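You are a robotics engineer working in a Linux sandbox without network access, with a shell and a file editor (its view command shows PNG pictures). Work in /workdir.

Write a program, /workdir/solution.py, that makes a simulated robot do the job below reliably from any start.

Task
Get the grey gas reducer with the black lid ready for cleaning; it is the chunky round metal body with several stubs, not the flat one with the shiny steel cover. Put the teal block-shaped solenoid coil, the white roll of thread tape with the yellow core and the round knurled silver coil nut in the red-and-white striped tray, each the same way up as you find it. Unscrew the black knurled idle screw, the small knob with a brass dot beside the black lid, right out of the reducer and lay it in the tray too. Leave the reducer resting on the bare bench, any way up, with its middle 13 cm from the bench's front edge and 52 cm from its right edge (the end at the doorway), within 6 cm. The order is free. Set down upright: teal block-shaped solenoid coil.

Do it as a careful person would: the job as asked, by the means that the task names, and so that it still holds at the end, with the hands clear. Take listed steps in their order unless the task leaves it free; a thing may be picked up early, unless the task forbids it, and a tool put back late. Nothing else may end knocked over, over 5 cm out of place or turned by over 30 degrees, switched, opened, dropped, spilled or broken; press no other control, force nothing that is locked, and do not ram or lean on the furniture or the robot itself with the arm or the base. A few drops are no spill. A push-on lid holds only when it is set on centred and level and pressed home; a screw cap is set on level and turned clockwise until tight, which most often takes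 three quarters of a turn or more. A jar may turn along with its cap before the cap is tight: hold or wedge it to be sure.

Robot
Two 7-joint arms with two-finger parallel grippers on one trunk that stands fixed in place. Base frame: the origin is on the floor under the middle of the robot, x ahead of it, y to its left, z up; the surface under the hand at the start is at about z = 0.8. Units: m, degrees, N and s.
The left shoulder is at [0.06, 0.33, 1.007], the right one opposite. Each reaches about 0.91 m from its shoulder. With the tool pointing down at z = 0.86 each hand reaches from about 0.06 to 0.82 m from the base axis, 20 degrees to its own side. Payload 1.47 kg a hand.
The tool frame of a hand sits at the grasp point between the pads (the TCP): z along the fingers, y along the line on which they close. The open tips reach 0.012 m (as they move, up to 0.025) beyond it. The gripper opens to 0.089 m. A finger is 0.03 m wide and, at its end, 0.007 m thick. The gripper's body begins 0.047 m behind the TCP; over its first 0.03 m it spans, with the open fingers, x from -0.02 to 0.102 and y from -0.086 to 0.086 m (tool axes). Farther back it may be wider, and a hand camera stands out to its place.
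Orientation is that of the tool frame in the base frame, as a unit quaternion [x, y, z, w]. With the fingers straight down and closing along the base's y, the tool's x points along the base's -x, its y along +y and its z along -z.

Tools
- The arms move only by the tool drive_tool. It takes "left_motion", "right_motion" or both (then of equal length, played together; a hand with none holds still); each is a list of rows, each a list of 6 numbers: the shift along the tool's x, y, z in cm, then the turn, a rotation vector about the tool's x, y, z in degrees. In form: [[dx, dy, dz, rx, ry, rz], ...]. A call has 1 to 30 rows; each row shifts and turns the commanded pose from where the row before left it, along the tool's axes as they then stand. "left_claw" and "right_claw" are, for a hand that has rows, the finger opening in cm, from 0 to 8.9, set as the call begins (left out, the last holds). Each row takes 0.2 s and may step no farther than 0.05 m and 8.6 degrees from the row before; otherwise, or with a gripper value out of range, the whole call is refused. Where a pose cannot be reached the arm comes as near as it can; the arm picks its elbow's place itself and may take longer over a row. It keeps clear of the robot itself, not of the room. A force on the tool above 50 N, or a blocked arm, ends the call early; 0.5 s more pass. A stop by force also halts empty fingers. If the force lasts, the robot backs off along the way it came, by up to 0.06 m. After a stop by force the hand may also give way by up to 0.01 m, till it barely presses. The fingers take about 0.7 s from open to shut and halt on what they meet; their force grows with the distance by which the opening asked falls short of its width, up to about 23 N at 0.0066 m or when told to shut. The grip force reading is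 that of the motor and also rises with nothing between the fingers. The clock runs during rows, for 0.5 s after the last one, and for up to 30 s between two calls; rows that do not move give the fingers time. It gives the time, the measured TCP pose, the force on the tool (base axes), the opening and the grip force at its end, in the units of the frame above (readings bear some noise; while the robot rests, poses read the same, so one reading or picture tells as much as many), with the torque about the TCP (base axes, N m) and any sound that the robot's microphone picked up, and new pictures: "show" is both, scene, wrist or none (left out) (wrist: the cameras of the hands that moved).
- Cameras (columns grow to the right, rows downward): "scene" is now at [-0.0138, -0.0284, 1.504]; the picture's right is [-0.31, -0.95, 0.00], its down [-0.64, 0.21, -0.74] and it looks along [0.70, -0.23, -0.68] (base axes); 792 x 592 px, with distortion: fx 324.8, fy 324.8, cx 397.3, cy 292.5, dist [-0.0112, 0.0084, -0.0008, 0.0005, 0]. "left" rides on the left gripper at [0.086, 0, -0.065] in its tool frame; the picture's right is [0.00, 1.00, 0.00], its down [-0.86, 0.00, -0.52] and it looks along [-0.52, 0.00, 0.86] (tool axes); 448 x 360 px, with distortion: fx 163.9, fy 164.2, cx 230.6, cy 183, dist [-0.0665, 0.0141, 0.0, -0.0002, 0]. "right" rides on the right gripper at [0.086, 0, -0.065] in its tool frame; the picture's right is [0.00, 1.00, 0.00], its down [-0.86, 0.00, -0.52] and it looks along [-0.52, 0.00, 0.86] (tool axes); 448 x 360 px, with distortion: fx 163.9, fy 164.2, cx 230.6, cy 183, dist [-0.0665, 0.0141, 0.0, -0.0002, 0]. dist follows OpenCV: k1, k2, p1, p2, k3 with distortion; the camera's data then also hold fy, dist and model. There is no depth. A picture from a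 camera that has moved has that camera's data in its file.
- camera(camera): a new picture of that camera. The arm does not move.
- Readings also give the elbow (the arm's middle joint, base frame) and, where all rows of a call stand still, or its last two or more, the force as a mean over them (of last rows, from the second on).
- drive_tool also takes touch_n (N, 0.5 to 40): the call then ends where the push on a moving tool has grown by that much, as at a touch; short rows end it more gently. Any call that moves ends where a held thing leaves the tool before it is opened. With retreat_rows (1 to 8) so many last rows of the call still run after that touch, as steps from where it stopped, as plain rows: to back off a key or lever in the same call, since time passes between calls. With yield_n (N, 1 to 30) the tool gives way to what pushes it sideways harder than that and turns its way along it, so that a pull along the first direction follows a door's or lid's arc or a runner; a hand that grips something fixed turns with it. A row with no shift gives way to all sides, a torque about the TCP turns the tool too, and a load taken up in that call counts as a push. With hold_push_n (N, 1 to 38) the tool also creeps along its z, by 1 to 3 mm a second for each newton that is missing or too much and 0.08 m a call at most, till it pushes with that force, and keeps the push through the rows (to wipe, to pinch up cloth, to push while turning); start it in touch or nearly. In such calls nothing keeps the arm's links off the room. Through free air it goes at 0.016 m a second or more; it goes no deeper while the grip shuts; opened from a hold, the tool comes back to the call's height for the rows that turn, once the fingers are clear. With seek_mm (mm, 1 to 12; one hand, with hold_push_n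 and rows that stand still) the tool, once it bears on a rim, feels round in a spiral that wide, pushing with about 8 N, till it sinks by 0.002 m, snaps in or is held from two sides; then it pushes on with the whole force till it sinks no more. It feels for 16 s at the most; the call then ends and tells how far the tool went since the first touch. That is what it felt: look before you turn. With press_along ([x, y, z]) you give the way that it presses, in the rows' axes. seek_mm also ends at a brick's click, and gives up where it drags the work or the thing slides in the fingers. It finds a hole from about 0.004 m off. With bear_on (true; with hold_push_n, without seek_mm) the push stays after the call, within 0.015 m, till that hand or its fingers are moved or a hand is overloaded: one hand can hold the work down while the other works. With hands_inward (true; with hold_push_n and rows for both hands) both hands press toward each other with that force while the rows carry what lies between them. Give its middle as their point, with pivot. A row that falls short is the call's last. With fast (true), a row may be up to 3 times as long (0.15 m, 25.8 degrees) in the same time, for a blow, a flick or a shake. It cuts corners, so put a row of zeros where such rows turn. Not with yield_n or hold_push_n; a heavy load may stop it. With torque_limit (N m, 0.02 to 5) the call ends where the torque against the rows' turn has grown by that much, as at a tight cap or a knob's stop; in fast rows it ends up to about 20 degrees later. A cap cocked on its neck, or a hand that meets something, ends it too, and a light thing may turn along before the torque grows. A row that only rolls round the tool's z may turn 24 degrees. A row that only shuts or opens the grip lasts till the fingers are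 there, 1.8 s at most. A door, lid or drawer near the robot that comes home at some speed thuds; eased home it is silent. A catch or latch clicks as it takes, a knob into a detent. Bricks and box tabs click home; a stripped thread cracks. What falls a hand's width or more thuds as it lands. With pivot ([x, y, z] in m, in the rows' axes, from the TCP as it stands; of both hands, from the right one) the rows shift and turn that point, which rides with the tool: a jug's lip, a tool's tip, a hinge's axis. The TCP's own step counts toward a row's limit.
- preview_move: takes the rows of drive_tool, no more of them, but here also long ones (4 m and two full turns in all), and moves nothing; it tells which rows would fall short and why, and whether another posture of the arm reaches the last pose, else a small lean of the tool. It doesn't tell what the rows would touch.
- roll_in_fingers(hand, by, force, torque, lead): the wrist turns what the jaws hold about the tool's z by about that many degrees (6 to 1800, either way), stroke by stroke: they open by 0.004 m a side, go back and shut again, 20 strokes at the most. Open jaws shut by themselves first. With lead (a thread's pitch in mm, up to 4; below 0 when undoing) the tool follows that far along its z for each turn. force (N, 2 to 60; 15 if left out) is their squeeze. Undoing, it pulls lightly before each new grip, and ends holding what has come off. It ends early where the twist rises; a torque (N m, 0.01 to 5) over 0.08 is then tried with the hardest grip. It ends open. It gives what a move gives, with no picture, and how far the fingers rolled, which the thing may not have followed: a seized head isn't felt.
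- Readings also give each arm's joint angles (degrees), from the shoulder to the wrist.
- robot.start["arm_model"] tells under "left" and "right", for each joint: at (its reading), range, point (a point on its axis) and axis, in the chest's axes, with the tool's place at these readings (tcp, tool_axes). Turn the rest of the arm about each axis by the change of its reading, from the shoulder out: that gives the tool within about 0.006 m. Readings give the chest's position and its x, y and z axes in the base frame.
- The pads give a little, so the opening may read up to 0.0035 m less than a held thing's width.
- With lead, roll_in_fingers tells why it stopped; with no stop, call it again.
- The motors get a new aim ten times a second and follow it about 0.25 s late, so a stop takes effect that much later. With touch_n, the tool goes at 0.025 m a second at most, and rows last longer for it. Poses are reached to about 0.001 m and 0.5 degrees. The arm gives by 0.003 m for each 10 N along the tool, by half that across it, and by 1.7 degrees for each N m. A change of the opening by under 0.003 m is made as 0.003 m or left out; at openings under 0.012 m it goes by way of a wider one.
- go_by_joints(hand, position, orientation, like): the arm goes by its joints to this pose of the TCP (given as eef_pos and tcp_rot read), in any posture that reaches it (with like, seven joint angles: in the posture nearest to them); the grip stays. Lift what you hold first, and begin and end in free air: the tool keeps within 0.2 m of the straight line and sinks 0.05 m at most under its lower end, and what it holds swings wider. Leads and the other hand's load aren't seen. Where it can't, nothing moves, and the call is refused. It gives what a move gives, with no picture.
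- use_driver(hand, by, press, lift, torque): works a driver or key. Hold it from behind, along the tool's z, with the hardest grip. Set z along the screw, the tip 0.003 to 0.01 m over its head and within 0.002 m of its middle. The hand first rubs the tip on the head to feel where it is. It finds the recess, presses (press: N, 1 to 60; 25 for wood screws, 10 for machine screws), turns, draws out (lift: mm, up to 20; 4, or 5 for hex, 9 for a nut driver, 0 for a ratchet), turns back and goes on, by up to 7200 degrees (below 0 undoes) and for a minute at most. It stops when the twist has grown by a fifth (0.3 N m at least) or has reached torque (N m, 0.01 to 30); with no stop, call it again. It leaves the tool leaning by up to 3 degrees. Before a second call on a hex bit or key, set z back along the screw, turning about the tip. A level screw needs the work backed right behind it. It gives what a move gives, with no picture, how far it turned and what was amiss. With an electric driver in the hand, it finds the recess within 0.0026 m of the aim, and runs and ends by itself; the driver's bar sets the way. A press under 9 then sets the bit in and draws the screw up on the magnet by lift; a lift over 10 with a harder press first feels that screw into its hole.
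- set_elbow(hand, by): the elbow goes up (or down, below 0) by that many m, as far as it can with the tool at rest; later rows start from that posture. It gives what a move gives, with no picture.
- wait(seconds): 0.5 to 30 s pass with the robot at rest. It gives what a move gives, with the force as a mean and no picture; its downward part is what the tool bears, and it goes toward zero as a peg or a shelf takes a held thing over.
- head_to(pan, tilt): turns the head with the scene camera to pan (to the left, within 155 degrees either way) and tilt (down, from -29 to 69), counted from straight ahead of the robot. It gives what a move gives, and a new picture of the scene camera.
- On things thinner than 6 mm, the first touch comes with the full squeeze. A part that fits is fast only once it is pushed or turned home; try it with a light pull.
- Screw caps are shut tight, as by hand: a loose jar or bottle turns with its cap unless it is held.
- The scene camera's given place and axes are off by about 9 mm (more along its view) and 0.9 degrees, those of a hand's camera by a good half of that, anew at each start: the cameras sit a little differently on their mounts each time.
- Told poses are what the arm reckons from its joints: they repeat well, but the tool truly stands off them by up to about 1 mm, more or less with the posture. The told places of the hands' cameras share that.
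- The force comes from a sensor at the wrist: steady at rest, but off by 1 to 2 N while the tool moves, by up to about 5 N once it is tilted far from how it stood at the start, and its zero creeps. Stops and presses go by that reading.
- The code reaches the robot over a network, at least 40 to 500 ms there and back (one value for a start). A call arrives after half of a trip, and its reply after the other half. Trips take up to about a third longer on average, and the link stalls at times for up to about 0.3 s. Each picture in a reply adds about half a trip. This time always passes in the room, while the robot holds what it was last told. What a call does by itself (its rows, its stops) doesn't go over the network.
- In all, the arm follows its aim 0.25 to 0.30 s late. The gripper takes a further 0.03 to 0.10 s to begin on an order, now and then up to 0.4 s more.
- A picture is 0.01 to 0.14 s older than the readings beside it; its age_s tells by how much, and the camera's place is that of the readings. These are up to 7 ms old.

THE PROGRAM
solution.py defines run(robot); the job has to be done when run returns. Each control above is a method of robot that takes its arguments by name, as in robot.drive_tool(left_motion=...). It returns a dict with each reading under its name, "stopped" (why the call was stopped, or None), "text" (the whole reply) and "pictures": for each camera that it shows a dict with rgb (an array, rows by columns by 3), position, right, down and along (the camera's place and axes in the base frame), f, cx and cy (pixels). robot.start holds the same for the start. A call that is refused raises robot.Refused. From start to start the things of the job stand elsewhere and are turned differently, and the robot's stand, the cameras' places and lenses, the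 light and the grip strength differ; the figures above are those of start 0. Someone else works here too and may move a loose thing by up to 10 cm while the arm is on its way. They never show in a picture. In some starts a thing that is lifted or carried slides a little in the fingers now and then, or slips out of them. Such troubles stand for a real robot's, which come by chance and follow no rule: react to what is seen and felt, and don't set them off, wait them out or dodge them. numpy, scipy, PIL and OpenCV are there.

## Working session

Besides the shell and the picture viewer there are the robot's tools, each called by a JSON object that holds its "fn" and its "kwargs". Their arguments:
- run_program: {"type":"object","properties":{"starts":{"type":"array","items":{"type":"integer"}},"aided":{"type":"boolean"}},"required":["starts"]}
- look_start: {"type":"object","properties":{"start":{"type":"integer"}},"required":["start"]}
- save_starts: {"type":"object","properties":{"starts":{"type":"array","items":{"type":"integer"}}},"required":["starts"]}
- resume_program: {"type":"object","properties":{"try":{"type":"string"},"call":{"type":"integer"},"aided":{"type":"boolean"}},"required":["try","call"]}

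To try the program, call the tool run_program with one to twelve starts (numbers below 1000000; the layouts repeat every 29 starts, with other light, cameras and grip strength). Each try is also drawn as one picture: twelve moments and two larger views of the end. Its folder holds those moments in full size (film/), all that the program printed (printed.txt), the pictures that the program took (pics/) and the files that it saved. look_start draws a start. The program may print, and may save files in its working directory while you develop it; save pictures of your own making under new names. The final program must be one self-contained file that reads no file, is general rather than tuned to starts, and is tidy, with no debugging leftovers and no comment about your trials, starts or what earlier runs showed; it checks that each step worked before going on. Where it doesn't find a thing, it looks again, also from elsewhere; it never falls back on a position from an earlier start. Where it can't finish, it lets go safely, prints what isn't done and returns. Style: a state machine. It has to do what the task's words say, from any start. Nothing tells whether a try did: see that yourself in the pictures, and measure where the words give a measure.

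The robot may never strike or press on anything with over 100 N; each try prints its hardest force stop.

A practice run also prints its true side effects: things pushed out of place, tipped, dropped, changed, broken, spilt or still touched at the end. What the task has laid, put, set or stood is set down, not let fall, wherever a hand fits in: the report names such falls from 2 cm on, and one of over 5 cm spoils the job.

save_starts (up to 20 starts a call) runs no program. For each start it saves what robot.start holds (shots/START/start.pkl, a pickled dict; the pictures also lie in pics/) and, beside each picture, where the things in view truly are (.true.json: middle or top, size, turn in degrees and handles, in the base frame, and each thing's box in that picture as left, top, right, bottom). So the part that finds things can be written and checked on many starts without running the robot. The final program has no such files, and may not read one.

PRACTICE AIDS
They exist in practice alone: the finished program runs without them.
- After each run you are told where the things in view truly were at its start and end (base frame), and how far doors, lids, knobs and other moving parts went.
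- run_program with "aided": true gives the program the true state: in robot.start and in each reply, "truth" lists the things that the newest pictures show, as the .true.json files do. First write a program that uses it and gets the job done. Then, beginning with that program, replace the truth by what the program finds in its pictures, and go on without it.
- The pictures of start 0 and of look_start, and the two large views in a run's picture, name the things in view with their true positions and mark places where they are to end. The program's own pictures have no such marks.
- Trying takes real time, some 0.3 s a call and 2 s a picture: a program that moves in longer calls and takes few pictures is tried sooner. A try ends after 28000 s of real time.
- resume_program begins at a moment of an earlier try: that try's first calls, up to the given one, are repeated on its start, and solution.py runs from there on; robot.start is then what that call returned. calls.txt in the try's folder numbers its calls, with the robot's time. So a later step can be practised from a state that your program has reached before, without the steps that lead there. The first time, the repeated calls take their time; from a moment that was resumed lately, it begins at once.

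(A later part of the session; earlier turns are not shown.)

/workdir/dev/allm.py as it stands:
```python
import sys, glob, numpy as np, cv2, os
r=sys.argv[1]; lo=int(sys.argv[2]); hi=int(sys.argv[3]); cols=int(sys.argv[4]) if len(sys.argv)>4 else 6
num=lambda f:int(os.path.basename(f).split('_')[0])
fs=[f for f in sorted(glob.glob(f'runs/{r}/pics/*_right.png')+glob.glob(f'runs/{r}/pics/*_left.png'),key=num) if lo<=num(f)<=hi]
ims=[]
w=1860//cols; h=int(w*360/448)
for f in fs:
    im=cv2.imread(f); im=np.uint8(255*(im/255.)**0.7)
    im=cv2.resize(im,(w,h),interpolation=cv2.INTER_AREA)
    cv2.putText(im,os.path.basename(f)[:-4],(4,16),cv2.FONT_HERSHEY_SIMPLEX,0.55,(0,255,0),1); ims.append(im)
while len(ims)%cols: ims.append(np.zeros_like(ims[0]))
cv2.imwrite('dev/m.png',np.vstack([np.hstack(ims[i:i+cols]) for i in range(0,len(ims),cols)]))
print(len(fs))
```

```bash
cd /workdir && sed -n 1230,1590p solution.py
```

```text
        if arm.pose.p[2] < 1.05:
            self.travel(arm.ready, WIDE_OPEN)
        for target, eye, heading in SURVEY:
            pose = looking_at(mirror * (*target, MAT_Z), mirror * eye + offset, -arm.side * heading)
            if arm.posture(pose) is not None:
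                arm.jump(pose)
                views.append(self.look())
        if arm.camera_error is None:
            arm.camera_error = mounting_error(views)
            for view in views:
                view.correct(arm.camera_error)
        return views

    def look_round(self, point, attempt=0):
        """Pictures of a place on the bench from several sides."""
        bearing = azimuth_of(point - self.arm.shoulder)
        sides = bearing - self.arm.side * (np.array([-120, -40, 40, 120]) + (0, 25, -15)[attempt % 3])
        return self.look_from(np.append(point[:2], MAT_Z + 0.01), [(side, 0.13, 0.16, side) for side in sides])

    def look_at_reducer(self, attempt=0):
        """Pictures of the reducer from the side of its stubs."""
        reducer = self.known["reducer"]
        yaw, wider = azimuth_of(reducer.R[:, 0]), 1 + 0.15 * attempt
        return self.look_from(reducer.p, [(yaw + side, wider * reach, wider * height, yaw + heading)
                                          for side, reach, height, heading
                                          in ((10, 0.17, 0.20, -25), (85, 0.12, 0.24, -5), (55, 0.17, 0.17, -5))])

    def look_from(self, point, viewpoints):
        """Pictures from those viewpoints (side, distance, height, heading) that the hand can get to, or near to."""
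        arm, views, obstacles = self.arm, [], self.obstacles()
        shape = np.vstack([hand_shape(WIDE_OPEN)] + ([as_spheres(self.hold.load)] if self.hold else []))
        for side, distance, height, heading in viewpoints:
            inward = unit((arm.shoulder - point) * [1, 1, 0])
            eyes = (point + distance * level(side) + (height + higher) * Z + nearer * inward
                    for nearer, higher in itertools.product((0.0, 0.05, 0.1, 0.16), (0.0, 0.04, 0.09)))
            poses = (looking_at(point, eye, heading, PAST_THE_LOAD if self.hold else CAMERA_AXIS) for eye in eyes)
            pose = next((pose for pose in poses if obstacles.clearance(shape, [pose]) > 0.03
                         and arm.posture(pose) is not None), None)
            try:
                if pose is not None:
                    self.travel(pose, WIDE_OPEN)
                    views.append(self.look())
            except NoWay:
                continue
        if len(views) < 2:
            raise Setback("too few viewpoints could be reached")
        return views

    # the states

    def survey(self):
        """Finds the bench's corner and all things that are not surely known."""
        self.counts["surveys"] += 1
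        if self.counts["surveys"] == 1:
            self.left.jump(self.left.rest)
        self.use(self.right)
        views = self.overview()
        for name in LOOKS:
            if name not in self.sure() and (name != "screw" or self.screw_is_out):
                self.note(name, search(name, views, *WORK_AREA, self.sure()))
        if self.corner is None and "tray" in self.known:
            self.corner = find_corner(views, (0.15, -0.8), self.known["tray"].p[:2] - 0.07)
        return State.CHOOSE

    def choose(self):
        """Picks the next task, and first has whatever it needs looked for."""
        if self.counts["setbacks"] > MOST_SETBACKS:
            return State.FINISH
        if self.corner is None:
            return State.SURVEY if self.counts["surveys"] < 4 else State.FINISH
        if any(self.searches[name] < 2 + self.postponed[name] for name in self.doubtful):
            return State.SEARCH
        if self.hold:
            return State.CARRY
        if "tray" in self.doubtful:
            self.postponed["tray"] += 1
            return State.CHOOSE if self.postponed["tray"] < 4 else State.FINISH
        open_tasks = [task for task in self.pending() if self.tries[task] < MOST_TRIES]
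        if "screw" in open_tasks and "reducer" in open_tasks and not self.screw_is_out:
            open_tasks.remove("reducer")  # at its new place the knob is hard to reach
        if not open_tasks:
            return State.FINISH if self.inspected else State.INSPECT
        self.task = min(open_tasks, key=self.rank)
        self.tries[self.task] += 1
        self.inspected = False
        in_reducer = self.task == "screw" and not self.screw_is_out
        if ("reducer" if in_reducer else self.task) in self.doubtful:
            return self.postpone()
        if in_reducer:
            return State.APPROACH_SCREW
        return State.GRIP_REDUCER if self.task == "reducer" else State.APPROACH_PART

    def rank(self, task):
        """A task that does not get on lets others go first. The reducer waits, as it takes up the spare room."""
        return self.postponed[task] + self.tries[task] // 4 + (task == "reducer")

    def postpone(self):
        self.postponed[self.task] += 1
        self.snags = []
        return State.CHOOSE

    def search(self):
        """Looks for a doubtful thing round its last place, and every third time over the whole bench."""
        name = min((name for name in LOOKS if name in self.doubtful), key=lambda name: self.searches[name]
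                   - self.postponed[name])
        attempt = self.searches[name]
        self.searches[name] += 1
        if name not in self.known or attempt % 3 == 2:
            views, area = self.overview(), WORK_AREA
        else:
            point = self.known[name].p
            if name == "reducer":
                self.use(self.arm if self.hold else self.right)
                views = self.look_at_reducer(1 + attempt % 3)
            else:
                views = self.look_round(point, attempt)
            area = point[:2] - 0.2, point[:2] + 0.2
        self.note(name, search(name, views, *area, self.sure()))
        return State.CHOOSE

    def targets(self, name, on_bench, lying=None):
        """Where a thing may be set down. In the tray, room is left for the tape, which needs the most."""
        if name == "reducer":
            return reducer_places(self.goal, self.obstacles(name))
        attitude = np.eye(3) if lying is None else lying
        if on_bench:
            return spare_places(name, attitude, self.corner, self.obstacles(name))
        tray = self.known["tray"]
        reserved = [] if name == "tape" or self.is_done("tape") else [placed(TAPE_SHAFT, tray)]
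        return tray_places(name, attitude, tray, self.obstacles(name, reserved))

    def choose_grasp(self, name):
        """A grasp for taking a part to the tray, else for standing it up on the bench, else for merely moving it."""
        pose, obstacles = self.known[name], self.obstacles(name)
        for on_bench, loose in ((False, False), (False, True) if name in ANY_WAY_UP else (True, False), (True, True)):
            targets = self.targets(name, on_bench, pose.R if loose else None)
            grasp = plan_grasp(name, pose, loose, (self.right, self.left), targets, obstacles)
            if grasp:
                return grasp
        return None

    def approach_part(self):
        self.grasp = self.choose_grasp(self.task)
        if self.grasp is None:
            return self.postpone()
        arm, tool, _, opening, _ = self.grasp
        if self.use(arm).camera_error is None:
            self.overview()
        self.travel(backed(tool, HOVER), opening)
        return State.PICK_PART if self.follow_part() else State.CHOOSE

    def follow_part(self):
        """Moves the grasp along with a fresh sighting of the part; returns whether it is still good."""
        before = self.known[self.task]
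        if not self.see(self.task, self.look(), strictness=0.7):
            return False
        after, tool = self.known[self.task], self.grasp.pose
        turn = 0 if self.task in ROUND_PARTS else rotation_vector(after.R @ before.R.T)[2]
        self.grasp = self.grasp._replace(pose=Pose(after.p + rz(turn) @ (tool.p - before.p), rz(turn) @ tool.R))
        return np.linalg.norm(after.p - before.p) < 0.01 and abs(turn) < 15

    def pick_part(self):
        arm, name, part = self.arm, self.task, PARTS[self.task]
        arm.go(backed(self.grasp.pose, min(part.height, WIDE_BAND) + 0.012), step=0.02)
        if not self.follow_part():
            arm.go(backed(self.grasp.pose, HOVER), step=0.02)
            return State.CHOOSE
        _, tool, width, opening, loose = self.grasp
        arm.go(backed(tool, min(part.height, WIDE_BAND) + 0.006), step=0.02)
        self.doubtful.add(name)
        if arm.feel(tool):
            if gap(arm.pose, tool)[0] > 0.35 * part.height:
                tips = np.outer((-1, 1), (opening / 2 + 0.004) * Y) + fingertip(opening) * Z
                self.snags.append(placed(tips, arm.pose))
                raise Setback(f"the fingers met something on their way down to the {name}")
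            arm.go(backed(arm.pose, 0.002))
        found = arm.grip(part.width - 0.010)
        if not (part.width if loose else width) - 0.005 < found < width + 0.005:
            raise Setback(f"the fingers did not close on the {name}")
        return self.take(hold_of(name, self.known[name], arm.pose, found, loose))

    def take(self, hold):
        self.hold, self.snags = hold, []
        self.known.pop(hold.name, None)
        self.doubtful.discard(hold.name)
        return State.CARRY

    def let_go(self):
        """Opens the fingers and takes them away from the thing, which is to be looked at before it counts."""
        arm, hold = self.arm, self.hold
        self.hold = None
        self.known[hold.name] = compose(arm.pose, inverted(hold.tool))
        self.doubtful.add(hold.name)
        if hold.name == "reducer":
            arm.grip(WIDE_OPEN)
            sink = arm.pose.p[2] - MAT_Z - drum_grip(REDUCER_STANCE).p[2]
            if sink > 0.002:  # it has tipped in the grip and lies on the lower finger, which lets it down
                arm.feel(at_height(backed(arm.pose, sink), arm.pose.p[2] - sink), 16.0)
            arm.go(backed(arm.pose, 0.10), step=0.015)
        else:
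            arm.grip(hold.width + RELEASE_PLAY)
            arm.go(shifted(arm.pose, HOVER * Z), step=0.015)

    def approach_screw(self):
        arm = self.use(self.right)
        views = self.look_at_reducer()
        if not self.see("reducer", *views):
            return State.CHOOSE
        grip = knob_grip(self.known["reducer"])
        self.travel(backed(grip, 0.06), PARTS["screw"].width + KNOB_PLAY)
        arm.go(backed(grip, 0.03))
        raised = min(self.strokes * STROKE_LEAD, THREAD_LENGTH)
        knob = compose(self.known["reducer"], Pose(KNOB_TOP + (raised - KNOB_HALF) * Z, np.eye(3)))
        if self.tries["screw"] % 2 and is_missing(KNOB, knob, self.look(), 0.003):  # every other try goes by touch
            self.doubtful.add("reducer")
            raise Setback("the knob is not where it should be")
        if arm.feel(grip) and gap(arm.pose, grip)[0] > 0.003:
            self.doubtful.add("reducer")
            raise Setback("the fingers met something on their way to the screw")
        return State.UNSCREW

    def unscrew(self):
        """Turns the knob a sixth of a turn at a time; near the end of its thread, tries whether it comes away."""
        arm, width, rest = self.arm, PARTS["screw"].width, None
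        for stroke in range(MOST_STROKES):
            stopped = arm.rows([STILL] * 2 + [[0, 0, 0, 0, 0, -20]] * 3, width - 0.009)
            if stopped or abs(arm.opening - width) > 0.004:
                if stroke == 0 and self.strokes > 0 and arm.opening < width:
                    self.screw_is_out = True
                    self.note("screw", standing("screw", np.eye(3), at_height(arm.pose, MAT_Z).p))
                    self.doubtful.add("screw")
                raise Setback("the fingers did not close on the knob")
            self.strokes += 1
            if rest is not None and self.strokes >= THREAD_STROKES - 3 and self.comes_away(rest):
                self.screw_is_out = True
                self.take(drawn_screw(arm.opening))
                arm.go(backed(arm.pose, 0.025), step=0.005)
                return State.CARRY
            arm.grip(width + KNOB_PLAY)
            rest = arm.force
            if arm.rows([[0, 0, 0, 0, 0, 20]] * 3):
                raise Setback("the fingers caught on the reducer")
            if self.strokes == THREAD_STROKES - 8:  # the loose reducer creeps, so aim anew for the last turn
                arm.go(backed(arm.pose, 0.07), step=0.015)
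                return State.APPROACH_SCREW
        raise Setback("the screw does not come out")

    def comes_away(self, rest):
        """Pulls a little further each time; if something holds against it, eases the hand back."""
        arm, pulled = self.arm, 0.0
        for pull in (0.15, 0.15, 0.2, 0.4):
            arm.rows([[0, 0, -pull, 0, 0, 0]] + [STILL] * 4)
            pulled += pull
            if (arm.force - rest) @ arm.pose.R[:, 2] > 1.5:
                arm.rows([[0, 0, pulled, 0, 0, 0]])
                return False
        return arm.opening > PARTS["screw"].width - 0.004

    def grip_reducer(self):
        arm = self.use(self.right)
        views = self.look_at_reducer()
        if not self.see("reducer", *views):
            return State.CHOOSE
        self.travel(backed(drum_grip(self.known["reducer"]), 0.10), WIDE_OPEN)
        views.append(self.look())
        if not (self.see("reducer", views[-1], strictness=0.85) and self.see("reducer", *views)):
            return State.CHOOSE
        grip = drum_grip(self.known["reducer"])
        arm.go(backed(grip, 0.075), step=0.02)
        self.doubtful.add("reducer")
        arm.feel(grip, 4.0)
        if gap(arm.pose, grip)[0] > 0.005:
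            raise Setback("the fingers did not get round the reducer")
        width = arm.grip(DRUM_WIDTH - 0.025)
        if abs(width - DRUM_WIDTH) > 0.007:
            raise Setback("the fingers did not close on the reducer")
        return self.take(hold_of("reducer", self.known["reducer"], arm.pose, width))

    def carry(self):
        """Takes the held thing low over the bench to above its place."""
        arm, hold, obstacles = self.arm, self.hold, self.obstacles()
        for_tray = hold.name in ANY_WAY_UP or (hold.name in PARTS and hold.lying is None)
        for on_bench in (False, True) if for_tray and "tray" not in self.doubtful else (True,):
            targets = self.targets(hold.name, on_bench, hold.lying)
            plan = plan_carry(arm, arm.pose, arm.joints, hold, targets, obstacles)
            if plan:
                break
        else:
            raise NoWay(f"no way was found to carry the {hold.name}")
        self.release, way = plan
        # The arm sags under the reducer, and if that slips, the fingers would drag it on by a stub.
        leg, slack = (3, 0.02) if hold.name == "reducer" else (len(way), 0.008)
        for first in range(0, len(way), leg):
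            arm.arrive(way[first:first + leg], slack=slack)
            if arm.opening < hold.width - 0.006:
                raise Setback(f"the {hold.name} has slipped out")
        may_check = not on_bench and self.counts["tray missed", hold.name] < 2
        if may_check and is_missing(TRAY, self.known["tray"], self.look(), 0.004):
            self.counts["tray missed", hold.name] += 1
            self.doubtful.add("tray")
            return State.CHOOSE
        return State.SET_DOWN

    def set_down(self):
        """Lowers the held thing until it touches, lets go and looks whether it rests there."""
        arm, name, above = self.arm, self.hold.name, self.arm.pose
        target = compose(self.release, inverted(self.hold.tool))
        touched = arm.feel(shifted(self.release, -0.007 * Z), {"reducer": 9.0, "screw": 1.5}.get(name, 2.5))
        early = touched and arm.pose.p[2] > self.release.p[2] + 0.014
        if early and name != "reducer" and not self.counts["blocked", name]:
            self.counts["blocked", name] += 1
            arm.go(above, step=0.01)
            self.doubtful |= {"tray"} | {part for part in PARTS if self.is_done(part)}
            return State.CHOOSE
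        self.let_go()
        self.known[name] = target
        self.see(name, self.look())
        return State.CHOOSE

    def recover(self):
        """Gets the hand into free air after a setback. What it still holds is set down where it is."""
        arm, hold = self.arm, self.hold
        if hold:
            if arm.opening > hold.width - 0.006 and not self.link.has_dropped:
                arm.feel(shifted(arm.pose, (BENCH_Z - 0.005 - placed(hold.load, arm.pose)[:, 2].min()) * Z),
                         9.0 if hold.name == "reducer" else 2.5)
            self.let_go()
        elif arm.pose.p[2] < 1.0:
            arm.grip(arm.opening + 0.012)
            arm.play(between(arm.pose, backed(arm.pose, 0.09), 0.02, 7.0))
        return State.CHOOSE

    def inspect(self):
        """Looks afresh at all that has been done."""
        self.counts["inspections"] += 1
        if self.counts["inspections"] < 4:
            self.use(self.right)
            if self.is_done("reducer"):
                self.see("reducer", *self.look_at_reducer())
            views = self.look_round(self.known["tray"].p)
            for name in ["tray"] + [part for part in PARTS if self.is_done(part)]:
                self.see(name, *views)
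        self.inspected = True
        return State.CHOOSE

    def finish(self):
        if self.hold:
            self.recover()
        self.arm.park(self.obstacles())
        return State.DONE


def run(robot):
    Job(robot).run()
```

```bash
cd /workdir && ls runs/065_start143/pics | grep -E "_(right|left).png" | sort -n | tr '\n' ' '; python3 dev/allm.py 065_start143 22 120 7; cp dev/m.png dev/m1.png; python3 dev/allm.py 065_start143 350 446 6; cp dev/m.png dev/m2.png
```

```text
000_left.png 000_right.png 004_right.png 006_right.png 008_right.png 011_right.png 013_right.png 015_right.png 018_right.png 020_right.png 022_right.png 025_right.png 028_right.png 030_right.png 037_right.png 042_right.png 045_right.png 047_right.png 058_right.png 060_right.png 063_right.png 065_right.png 069_right.png 071_right.png 077_right.png 082_right.png 085_right.png 087_right.png 096_right.png 099_right.png 101_right.png 103_right.png 106_right.png 108_right.png 114_right.png 118_right.png 122_right.png 124_right.png 126_right.png 130_right.png 324_right.png 326_right.png 328_right.png 331_right.png 369_right.png 373_right.png 376_right.png 378_right.png 380_right.png 382_right.png 398_right.png 402_right.png 404_right.png 406_right.png 409_right.png 411_right.png 413_right.png 431_right.png 436_right.png 438_right.png 440_right.png 442_right.png 445_right.png 448_right.png 450_right.png 452_right.png 454_right.png 26
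19
```

View /workdir/dev/m1.png

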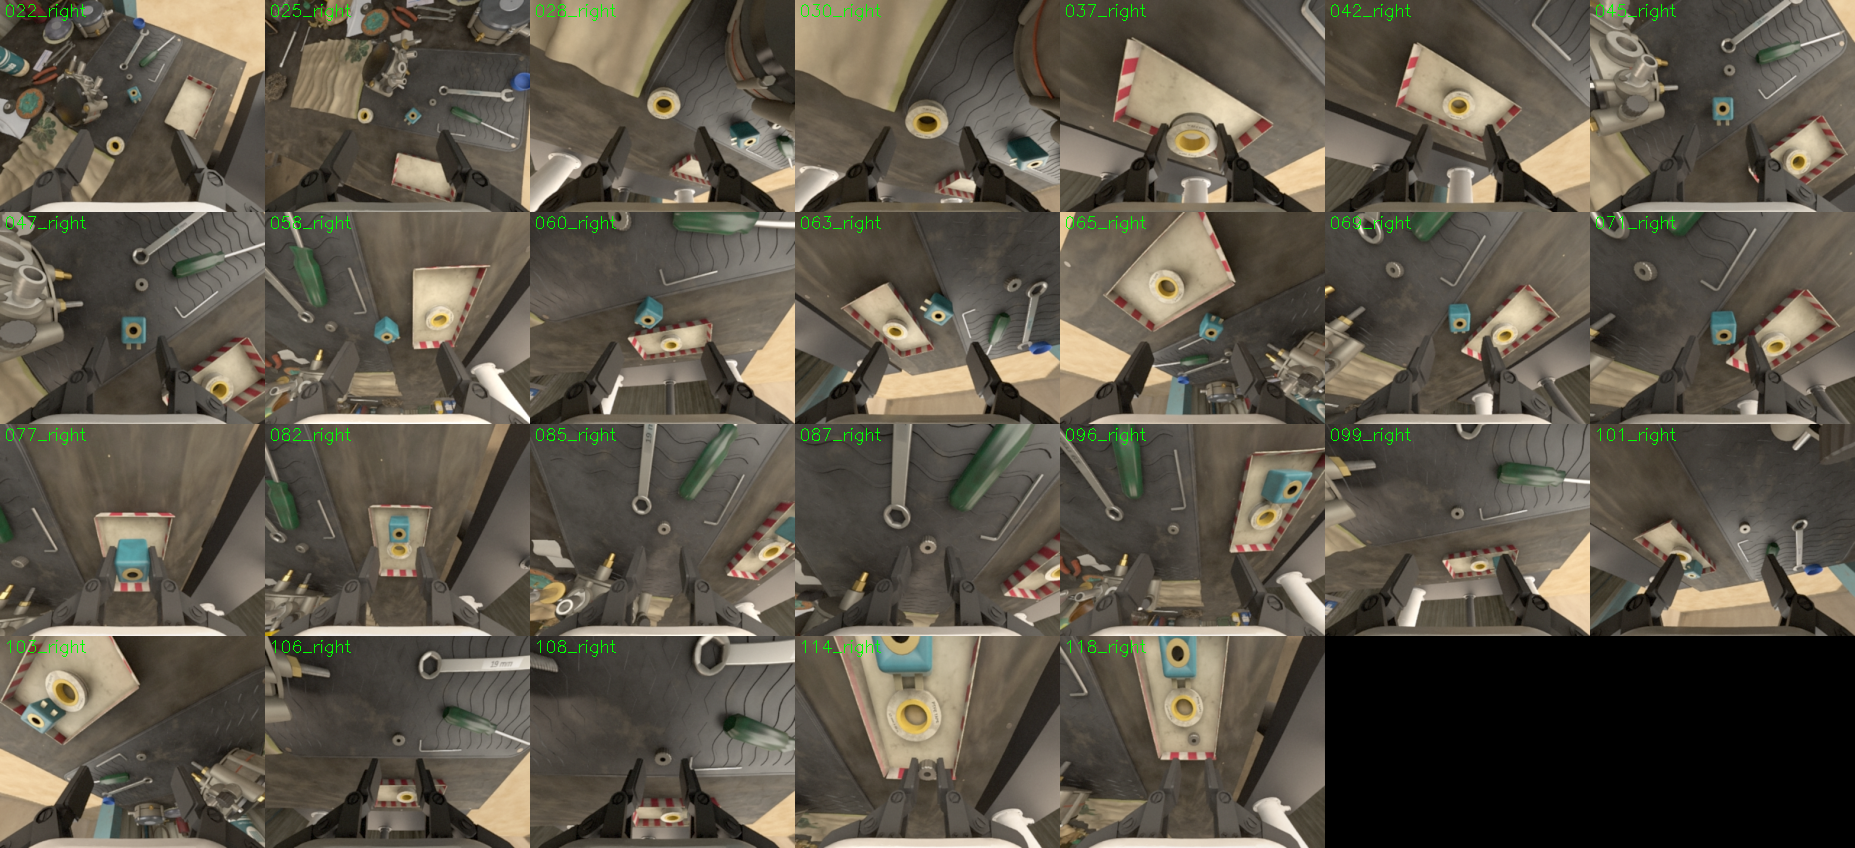

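View /workdir/dev/m2.png

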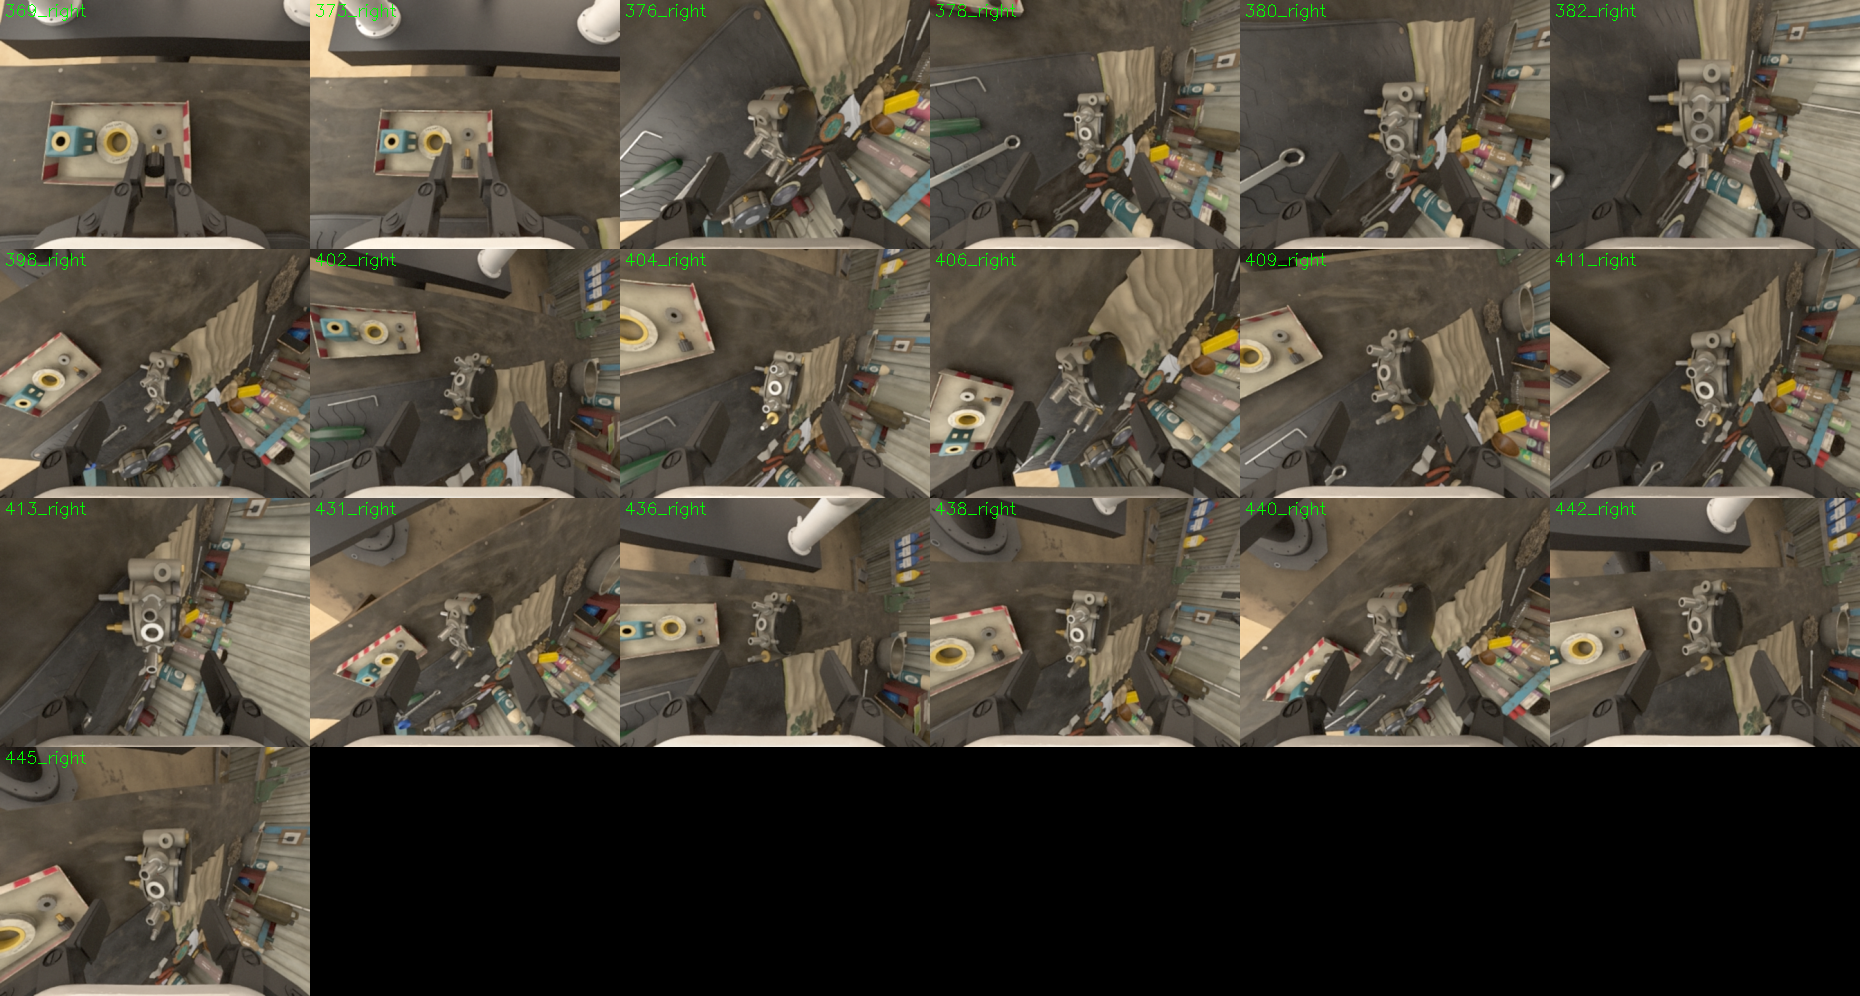

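{"fn": "run_program", "kwargs": {"starts": [146,147,148,149,150,151,152,153,154,155,156,157]}}

```text
start 146: the program ran to its end; ended at 651 s after 340 calls; force stops 0; side effects: none; picture: runs/066_start146/film.png
truly, at the start (base frame, m): teal solenoid coil middle [0.645, -0.002, 0.825], turned -125.0 degrees; striped card tray top [0.46, -0.07, 0.802], turned -90.0 degrees; thread tape spool middle [0.62, 0.134, 0.813], turned -114.0 degrees; knurled coil nut middle [0.705, -0.06, 0.811], turned -90.0 degrees; black-lidded gas reducer middle [0.783, 0.082, 0.857], turned 168.0 degrees; bench front strip top [0.46, 0.28, 0.8], turned -90.0 degrees; striped card tray middle [0.46, -0.07, 0.81], turned -90.0 degrees; hex key middle [0.625, -0.131, 0.807], turned -88.0 degrees; black knurled idle screw middle [0.707, 0.069, 0.912], turned 168.0 degrees; green screwdriver middle [0.662, -0.216, 0.817], turned -107.0 degrees
truly, at the end (base frame, m): teal solenoid coil middle [0.463, -0.114, 0.824], turned -180.0 degrees; striped card tray top [0.46, -0.07, 0.802], turned -90.0 degrees; thread tape spool middle [0.464, -0.069, 0.812], turned 6.0 degrees; knurled coil nut middle [0.449, -0.009, 0.81], turned -91.0 degrees; black-lidded gas reducer middle [0.461, 0.171, 0.852], turned -177.0 degrees; bench front strip top [0.46, 0.28, 0.8], turned -90.0 degrees; cotton waste wad middle [0.672, 0.758, 0.82]
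truly, parts that move: pliers jaw turns from 0 (shut) to 32 (open) degrees: 0 at the start, 0 to 0 on the way, 0 at the end

start 147: the program ran to its end; ended at 725 s after 365 calls; force stops 0; side effects: none; picture: runs/066_start147/film.png
truly, at the start (base frame, m): teal solenoid coil middle [0.595, -0.052, 0.825], turned -125.0 degrees; striped card tray top [0.41, -0.12, 0.802], turned -90.0 degrees; thread tape spool middle [0.572, 0.027, 0.813], turned 75.0 degrees; knurled coil nut middle [0.655, -0.11, 0.811], turned -90.0 degrees; black-lidded gas reducer middle [0.733, 0.032, 0.857], turned 168.0 degrees; bench front strip top [0.41, 0.23, 0.8], turned -90.0 degrees; striped card tray middle [0.41, -0.12, 0.81], turned -90.0 degrees; hex key middle [0.575, -0.181, 0.807], turned -88.0 degrees; black knurled idle screw middle [0.657, 0.019, 0.912], turned 168.0 degrees; green screwdriver middle [0.612, -0.266, 0.817], turned -107.0 degrees
truly, at the end (base frame, m): teal solenoid coil middle [0.412, -0.163, 0.824], turned 179.0 degrees; striped card tray top [0.41, -0.12, 0.802], turned -90.0 degrees; thread tape spool middle [0.413, -0.117, 0.812], turned 91.0 degrees; knurled coil nut middle [0.397, -0.06, 0.81], turned -90.0 degrees; black-lidded gas reducer middle [0.41, 0.123, 0.852], turned -177.0 degrees; bench front strip top [0.41, 0.23, 0.8], turned -90.0 degrees; cotton waste wad middle [0.622, 0.708, 0.82]
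truly, parts that move: pliers jaw turns from 0 (shut) to 32 (open) degrees: 0 at the start, 0 to 0 on the way, 0 at the end

start 148: the program ran to its end; ended at 622 s after 343 calls; force stops 0; side effects: none; picture: runs/066_start148/film.png
truly, at the start (base frame, m): teal solenoid coil middle [0.645, -0.052, 0.825], turned -125.0 degrees; striped card tray top [0.46, -0.12, 0.802], turned -90.0 degrees; thread tape spool middle [0.627, 0.063, 0.813], turned 78.0 degrees; knurled coil nut middle [0.705, -0.11, 0.811], turned -90.0 degrees; black-lidded gas reducer middle [0.783, 0.032, 0.857], turned 168.0 degrees; bench front strip top [0.46, 0.23, 0.8], turned -90.0 degrees; striped card tray middle [0.46, -0.12, 0.81], turned -90.0 degrees; hex key middle [0.625, -0.181, 0.807], turned -88.0 degrees
truly, at the end (base frame, m): teal solenoid coil middle [0.463, -0.166, 0.824], turned 180.0 degrees; striped card tray top [0.46, -0.12, 0.802], turned -90.0 degrees; thread tape spool middle [0.464, -0.119, 0.812], turned 92.0 degrees; knurled coil nut middle [0.449, -0.065, 0.81], turned -91.0 degrees; black-lidded gas reducer middle [0.462, 0.121, 0.852], turned -177.0 degrees; bench front strip top [0.46, 0.23, 0.8], turned -90.0 degrees; cotton waste wad middle [0.672, 0.708, 0.82]
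truly, parts that move: pliers jaw turns from 0 (shut) to 32 (open) degrees: 0 at the start, 0 to 0 on the way, 0 at the end

start 149: the program ran to its end; ended at 826 s after 394 calls; force stops 0; side effects: none; picture: runs/066_start149/film.png
truly, at the start (base frame, m): teal solenoid coil middle [0.595, -0.052, 0.825], turned -125.0 degrees; striped card tray top [0.41, -0.12, 0.802], turned -90.0 degrees; thread tape spool middle [0.567, 0.086, 0.813], turned 172.0 degrees; knurled coil nut middle [0.655, -0.11, 0.811], turned -90.0 degrees; black-lidded gas reducer middle [0.733, 0.032, 0.857], turned 168.0 degrees; bench front strip top [0.41, 0.23, 0.8], turned -90.0 degrees; striped card tray middle [0.41, -0.12, 0.81], turned -90.0 degrees; hex key middle [0.575, -0.181, 0.807], turned -88.0 degrees; black knurled idle screw middle [0.657, 0.019, 0.912], turned 168.0 degrees; green screwdriver middle [0.612, -0.266, 0.817], turned -107.0 degrees
truly, at the end (base frame, m): teal solenoid coil middle [0.412, -0.18, 0.824], turned 0.0 degrees; striped card tray top [0.41, -0.12, 0.802], turned -90.0 degrees; thread tape spool middle [0.412, -0.117, 0.812], turned -143.0 degrees; knurled coil nut middle [0.394, -0.07, 0.81], turned 0.0 degrees; black-lidded gas reducer middle [0.412, 0.122, 0.852], turned -177.0 degrees; bench front strip top [0.41, 0.23, 0.8], turned -90.0 degrees; cotton waste wad middle [0.622, 0.708, 0.82]
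truly, parts that move: pliers jaw turns from 0 (shut) to 32 (open) degrees: 0 at the start, 0 to 0 on the way, 0 at the end

start 150: the program ran to its end; ended at 768 s after 386 calls; force stops 0; side effects: none; picture: runs/066_start150/film.png
truly, at the start (base frame, m): teal solenoid coil middle [0.595, -0.102, 0.825], turned -125.0 degrees; striped card tray top [0.41, -0.17, 0.802], turned -90.0 degrees; thread tape spool middle [0.571, 0.049, 0.813], turned -84.0 degrees; knurled coil nut middle [0.655, -0.16, 0.811], turned -90.0 degrees; black-lidded gas reducer middle [0.733, -0.018, 0.857], turned 168.0 degrees; bench front strip top [0.41, 0.18, 0.8], turned -90.0 degrees; black knurled idle screw middle [0.657, -0.031, 0.912], turned 168.0 degrees; striped card tray middle [0.41, -0.17, 0.81], turned -90.0 degrees; hex key middle [0.575, -0.231, 0.807], turned -88.0 degrees
truly, at the end (base frame, m): teal solenoid coil middle [0.413, -0.215, 0.824], turned 180.0 degrees; striped card tray top [0.41, -0.17, 0.802], turned -90.0 degrees; thread tape spool middle [0.412, -0.168, 0.812], turned -55.0 degrees; knurled coil nut middle [0.399, -0.112, 0.81], turned 14.0 degrees; black-lidded gas reducer middle [0.416, 0.07, 0.852], turned -180.0 degrees; bench front strip top [0.41, 0.18, 0.8], turned -90.0 degrees; cotton waste wad middle [0.622, 0.658, 0.82]
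truly, parts that move: pliers jaw turns from 0 (shut) to 32 (open) degrees: 0 at the start, 0 to 0 on the way, 0 at the end

start 151: the program ran to its end; ended at 927 s after 394 calls; force stops 0; side effects: none; picture: runs/066_start151/film.png
truly, at the start (base frame, m): teal solenoid coil middle [0.545, -0.102, 0.825], turned -125.0 degrees; striped card tray top [0.36, -0.17, 0.802], turned -90.0 degrees; thread tape spool middle [0.524, 0.076, 0.813], turned 95.0 degrees; knurled coil nut middle [0.605, -0.16, 0.811], turned -90.0 degrees; black-lidded gas reducer middle [0.683, -0.018, 0.857], turned 168.0 degrees; bench front strip top [0.36, 0.18, 0.8], turned -90.0 degrees; black knurled idle screw middle [0.607, -0.031, 0.912], turned 168.0 degrees; striped card tray middle [0.36, -0.17, 0.81], turned -90.0 degrees; hex key middle [0.525, -0.231, 0.807], turned -88.0 degrees; green screwdriver middle [0.562, -0.316, 0.817], turned -107.0 degrees
truly, at the end (base frame, m): teal solenoid coil middle [0.363, -0.214, 0.824], turned -179.0 degrees; striped card tray top [0.36, -0.17, 0.802], turned -90.0 degrees; thread tape spool middle [0.362, -0.168, 0.812], turned 95.0 degrees; knurled coil nut middle [0.349, -0.112, 0.81], turned -104.0 degrees; black-lidded gas reducer middle [0.36, 0.067, 0.852], turned -177.0 degrees; bench front strip top [0.36, 0.18, 0.8], turned -90.0 degrees; cotton waste wad middle [0.572, 0.658, 0.82]; probe rod middle [0.734, 0.675, 0.806], slid to -0.0 (shut -0.085, open 0.0); blue jar lid middle [0.705, -0.412, 0.813], turned -90.0 degrees; green screwdriver middle [0.562, -0.316, 0.817], turned -107.0 degrees
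truly, parts that move: probe rod slides from -85 (shut) to 0 (open) mm: -0 at the start, -0 to -0 on the way, -0 at the end; pliers jaw turns from 0 (shut) to 32 (open) degrees: 0 at the start, 0 to 0 on the way, 0 at the end

start 152: the program ran to its end; ended at 784 s after 382 calls; force stops 0; side effects: none; picture: runs/066_start152/film.png
truly, at the start (base frame, m): teal solenoid coil middle [0.595, -0.052, 0.825], turned -125.0 degrees; striped card tray top [0.41, -0.12, 0.802], turned -90.0 degrees; thread tape spool middle [0.57, 0.122, 0.813], turned -63.0 degrees; knurled coil nut middle [0.655, -0.11, 0.811], turned -90.0 degrees; black-lidded gas reducer middle [0.733, 0.032, 0.857], turned 168.0 degrees; bench front strip top [0.41, 0.23, 0.8], turned -90.0 degrees; striped card tray middle [0.41, -0.12, 0.81], turned -90.0 degrees; black knurled idle screw middle [0.657, 0.019, 0.912], turned 168.0 degrees; hex key middle [0.575, -0.181, 0.807], turned -88.0 degrees; green screwdriver middle [0.612, -0.266, 0.817], turned -107.0 degrees
truly, at the end (base frame, m): teal solenoid coil middle [0.413, -0.169, 0.824], turned 180.0 degrees; striped card tray top [0.41, -0.12, 0.802], turned -90.0 degrees; thread tape spool middle [0.412, -0.12, 0.812], turned -71.0 degrees; knurled coil nut middle [0.4, -0.064, 0.81], turned -29.0 degrees; black-lidded gas reducer middle [0.41, 0.117, 0.852], turned -178.0 degrees; bench front strip top [0.41, 0.23, 0.8], turned -90.0 degrees; cotton waste wad middle [0.622, 0.708, 0.82]
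truly, parts that move: pliers jaw turns from 0 (shut) to 32 (open) degrees: 0 at the start, 0 to 0 on the way, 0 at the end

start 153: the program ran to its end; ended at 649 s after 344 calls; force stops 0; side effects: none; picture: runs/066_start153/film.png
truly, at the start (base frame, m): teal solenoid coil middle [0.595, -0.052, 0.825], turned -125.0 degrees; striped card tray top [0.41, -0.12, 0.802], turned -90.0 degrees; thread tape spool middle [0.57, 0.055, 0.813], turned -15.0 degrees; knurled coil nut middle [0.655, -0.11, 0.811], turned -90.0 degrees; black-lidded gas reducer middle [0.733, 0.032, 0.857], turned 168.0 degrees; bench front strip top [0.41, 0.23, 0.8], turned -90.0 degrees; striped card tray middle [0.41, -0.12, 0.81], turned -90.0 degrees; hex key middle [0.575, -0.181, 0.807], turned -88.0 degrees; black knurled idle screw middle [0.657, 0.019, 0.912], turned 168.0 degrees; green screwdriver middle [0.612, -0.266, 0.817], turned -107.0 degrees
truly, at the end (base frame, m): teal solenoid coil middle [0.414, -0.165, 0.824], turned 180.0 degrees; striped card tray top [0.41, -0.12, 0.802], turned -90.0 degrees; thread tape spool middle [0.412, -0.118, 0.812], turned -1.0 degrees; knurled coil nut middle [0.4, -0.06, 0.81], turned -91.0 degrees; black-lidded gas reducer middle [0.411, 0.117, 0.852], turned -176.0 degrees; bench front strip top [0.41, 0.23, 0.8], turned -90.0 degrees; cotton waste wad middle [0.622, 0.708, 0.82]
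truly, parts that move: pliers jaw turns from 0 (shut) to 32 (open) degrees: 0 at the start, 0 to 0 on the way, 0 at the end

start 154: the program ran to its end; ended at 722 s after 342 calls; force stops 0; side effects: none; picture: runs/066_start154/film.png
truly, at the start (base frame, m): teal solenoid coil middle [0.545, -0.052, 0.825], turned -125.0 degrees; striped card tray top [0.36, -0.12, 0.802], turned -90.0 degrees; thread tape spool middle [0.531, 0.036, 0.813], turned 76.0 degrees; knurled coil nut middle [0.605, -0.11, 0.811], turned -90.0 degrees; black-lidded gas reducer middle [0.683, 0.032, 0.857], turned 168.0 degrees; bench front strip top [0.36, 0.23, 0.8], turned -90.0 degrees; hex key middle [0.525, -0.181, 0.807], turned -88.0 degrees; striped card tray middle [0.36, -0.12, 0.81], turned -90.0 degrees; green screwdriver middle [0.562, -0.266, 0.817], turned -107.0 degrees; black knurled idle screw middle [0.607, 0.019, 0.912], turned 168.0 degrees; 19 mm spanner middle [0.655, -0.238, 0.809], turned -87.0 degrees; blue jar lid middle [0.705, -0.362, 0.813], turned -90.0 degrees
truly, at the end (base frame, m): teal solenoid coil middle [0.362, -0.165, 0.824], turned 180.0 degrees; striped card tray top [0.36, -0.12, 0.802], turned -90.0 degrees; thread tape spool middle [0.363, -0.117, 0.812], turned 79.0 degrees; knurled coil nut middle [0.349, -0.064, 0.81], turned -91.0 degrees; black-lidded gas reducer middle [0.36, 0.12, 0.852], turned -177.0 degrees; bench front strip top [0.36, 0.23, 0.8], turned -90.0 degrees; cotton waste wad middle [0.572, 0.708, 0.82]; floral cloth middle [0.668, 0.378, 0.804], its own corners [[0.484, 0.584, 0.801], [0.499, 0.17, 0.801], [0.843, 0.17, 0.801], [0.827, 0.594, 0.801]], 84% lying open; probe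 rod middle [0.734, 0.725, 0.806], slid to -0.0 (shut -0.085, open 0.0)
truly, parts that move: probe rod slides from -85 (shut) to 0 (open) mm: -0 at the start, -0 to -0 on the way, -0 at the end; pliers jaw turns from 0 (shut) to 32 (open) degrees: 0 at the start, 0 to 0 on the way, 0 at the end

start 155: the program ran to its end; ended at 613 s after 333 calls; force stops 0; side effects: none; picture: runs/066_start155/film.png
truly, at the start (base frame, m): teal solenoid coil middle [0.645, -0.002, 0.825], turned -125.0 degrees; striped card tray top [0.46, -0.07, 0.802], turned -90.0 degrees; thread tape spool middle [0.623, 0.074, 0.813], turned -2.0 degrees; knurled coil nut middle [0.705, -0.06, 0.811], turned -90.0 degrees; black-lidded gas reducer middle [0.783, 0.082, 0.857], turned 168.0 degrees; bench front strip top [0.46, 0.28, 0.8], turned -90.0 degrees; striped card tray middle [0.46, -0.07, 0.81], turned -90.0 degrees; hex key middle [0.625, -0.131, 0.807], turned -88.0 degrees; black knurled idle screw middle [0.707, 0.069, 0.912], turned 168.0 degrees; green screwdriver middle [0.662, -0.216, 0.817], turned -107.0 degrees
truly, at the end (base frame, m): teal solenoid coil middle [0.463, -0.118, 0.824], turned -179.0 degrees; striped card tray top [0.46, -0.07, 0.802], turned -90.0 degrees; thread tape spool middle [0.463, -0.068, 0.812], turned 14.0 degrees; knurled coil nut middle [0.448, -0.015, 0.81], turned -91.0 degrees; black-lidded gas reducer middle [0.459, 0.172, 0.852], turned -177.0 degrees; bench front strip top [0.46, 0.28, 0.8], turned -90.0 degrees; cotton waste wad middle [0.672, 0.758, 0.82]
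truly, parts that move: pliers jaw turns from 0 (shut) to 32 (open) degrees: 0 at the start, 0 to 0 on the way, 0 at the end

start 156: the program ran to its end; ended at 624 s after 344 calls; force stops 0; side effects: none; picture: runs/066_start156/film.png
truly, at the start (base frame, m): teal solenoid coil middle [0.595, -0.052, 0.825], turned -125.0 degrees; striped card tray top [0.41, -0.12, 0.802], turned -90.0 degrees; thread tape spool middle [0.577, 0.097, 0.813], turned -81.0 degrees; knurled coil nut middle [0.655, -0.11, 0.811], turned -90.0 degrees; black-lidded gas reducer middle [0.733, 0.032, 0.857], turned 168.0 degrees; bench front strip top [0.41, 0.23, 0.8], turned -90.0 degrees; striped card tray middle [0.41, -0.12, 0.81], turned -90.0 degrees; black knurled idle screw middle [0.657, 0.019, 0.912], turned 168.0 degrees; hex key middle [0.575, -0.181, 0.807], turned -88.0 degrees
truly, at the end (base frame, m): teal solenoid coil middle [0.411, -0.167, 0.824], turned -180.0 degrees; striped card tray top [0.41, -0.12, 0.802], turned -90.0 degrees; thread tape spool middle [0.412, -0.119, 0.812], turned -36.0 degrees; knurled coil nut middle [0.397, -0.063, 0.81], turned -91.0 degrees; black-lidded gas reducer middle [0.412, 0.118, 0.852], turned -177.0 degrees; bench front strip top [0.41, 0.23, 0.8], turned -90.0 degrees; cotton waste wad middle [0.622, 0.708, 0.82]
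truly, parts that move: pliers jaw turns from 0 (shut) to 32 (open) degrees: 0 at the start, 0 to 0 on the way, 0 at the end

start 157: the program ran to its end; ended at 676 s after 362 calls; force stops 0; side effects: none; picture: runs/066_start157/film.png
truly, at the start (base frame, m): teal solenoid coil middle [0.595, -0.052, 0.825], turned -125.0 degrees; striped card tray top [0.41, -0.12, 0.802], turned -90.0 degrees; thread tape spool middle [0.569, 0.051, 0.813], turned -171.0 degrees; knurled coil nut middle [0.655, -0.11, 0.811], turned -90.0 degrees; black-lidded gas reducer middle [0.733, 0.033, 0.857], turned 168.0 degrees; bench front strip top [0.41, 0.23, 0.8], turned -90.0 degrees; striped card tray middle [0.41, -0.12, 0.81], turned -90.0 degrees; hex key middle [0.575, -0.181, 0.807], turned -88.0 degrees; black knurled idle screw middle [0.657, 0.02, 0.912], turned 168.0 degrees; green screwdriver middle [0.612, -0.266, 0.817], turned -107.0 degrees
truly, at the end (base frame, m): teal solenoid coil middle [0.412, -0.165, 0.824], turned 180.0 degrees; striped card tray top [0.41, -0.12, 0.802], turned -90.0 degrees; thread tape spool middle [0.413, -0.117, 0.812], turned -157.0 degrees; knurled coil nut middle [0.398, -0.062, 0.81], turned -91.0 degrees; black-lidded gas reducer middle [0.409, 0.121, 0.852], turned -178.0 degrees; bench front strip top [0.41, 0.23, 0.8], turned -90.0 degrees; cotton waste wad middle [0.622, 0.708, 0.82]
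truly, parts that move: pliers jaw turns from 0 (shut) to 32 (open) degrees: 0 at the start, 0 to 0 on the way, 0 at the end
```

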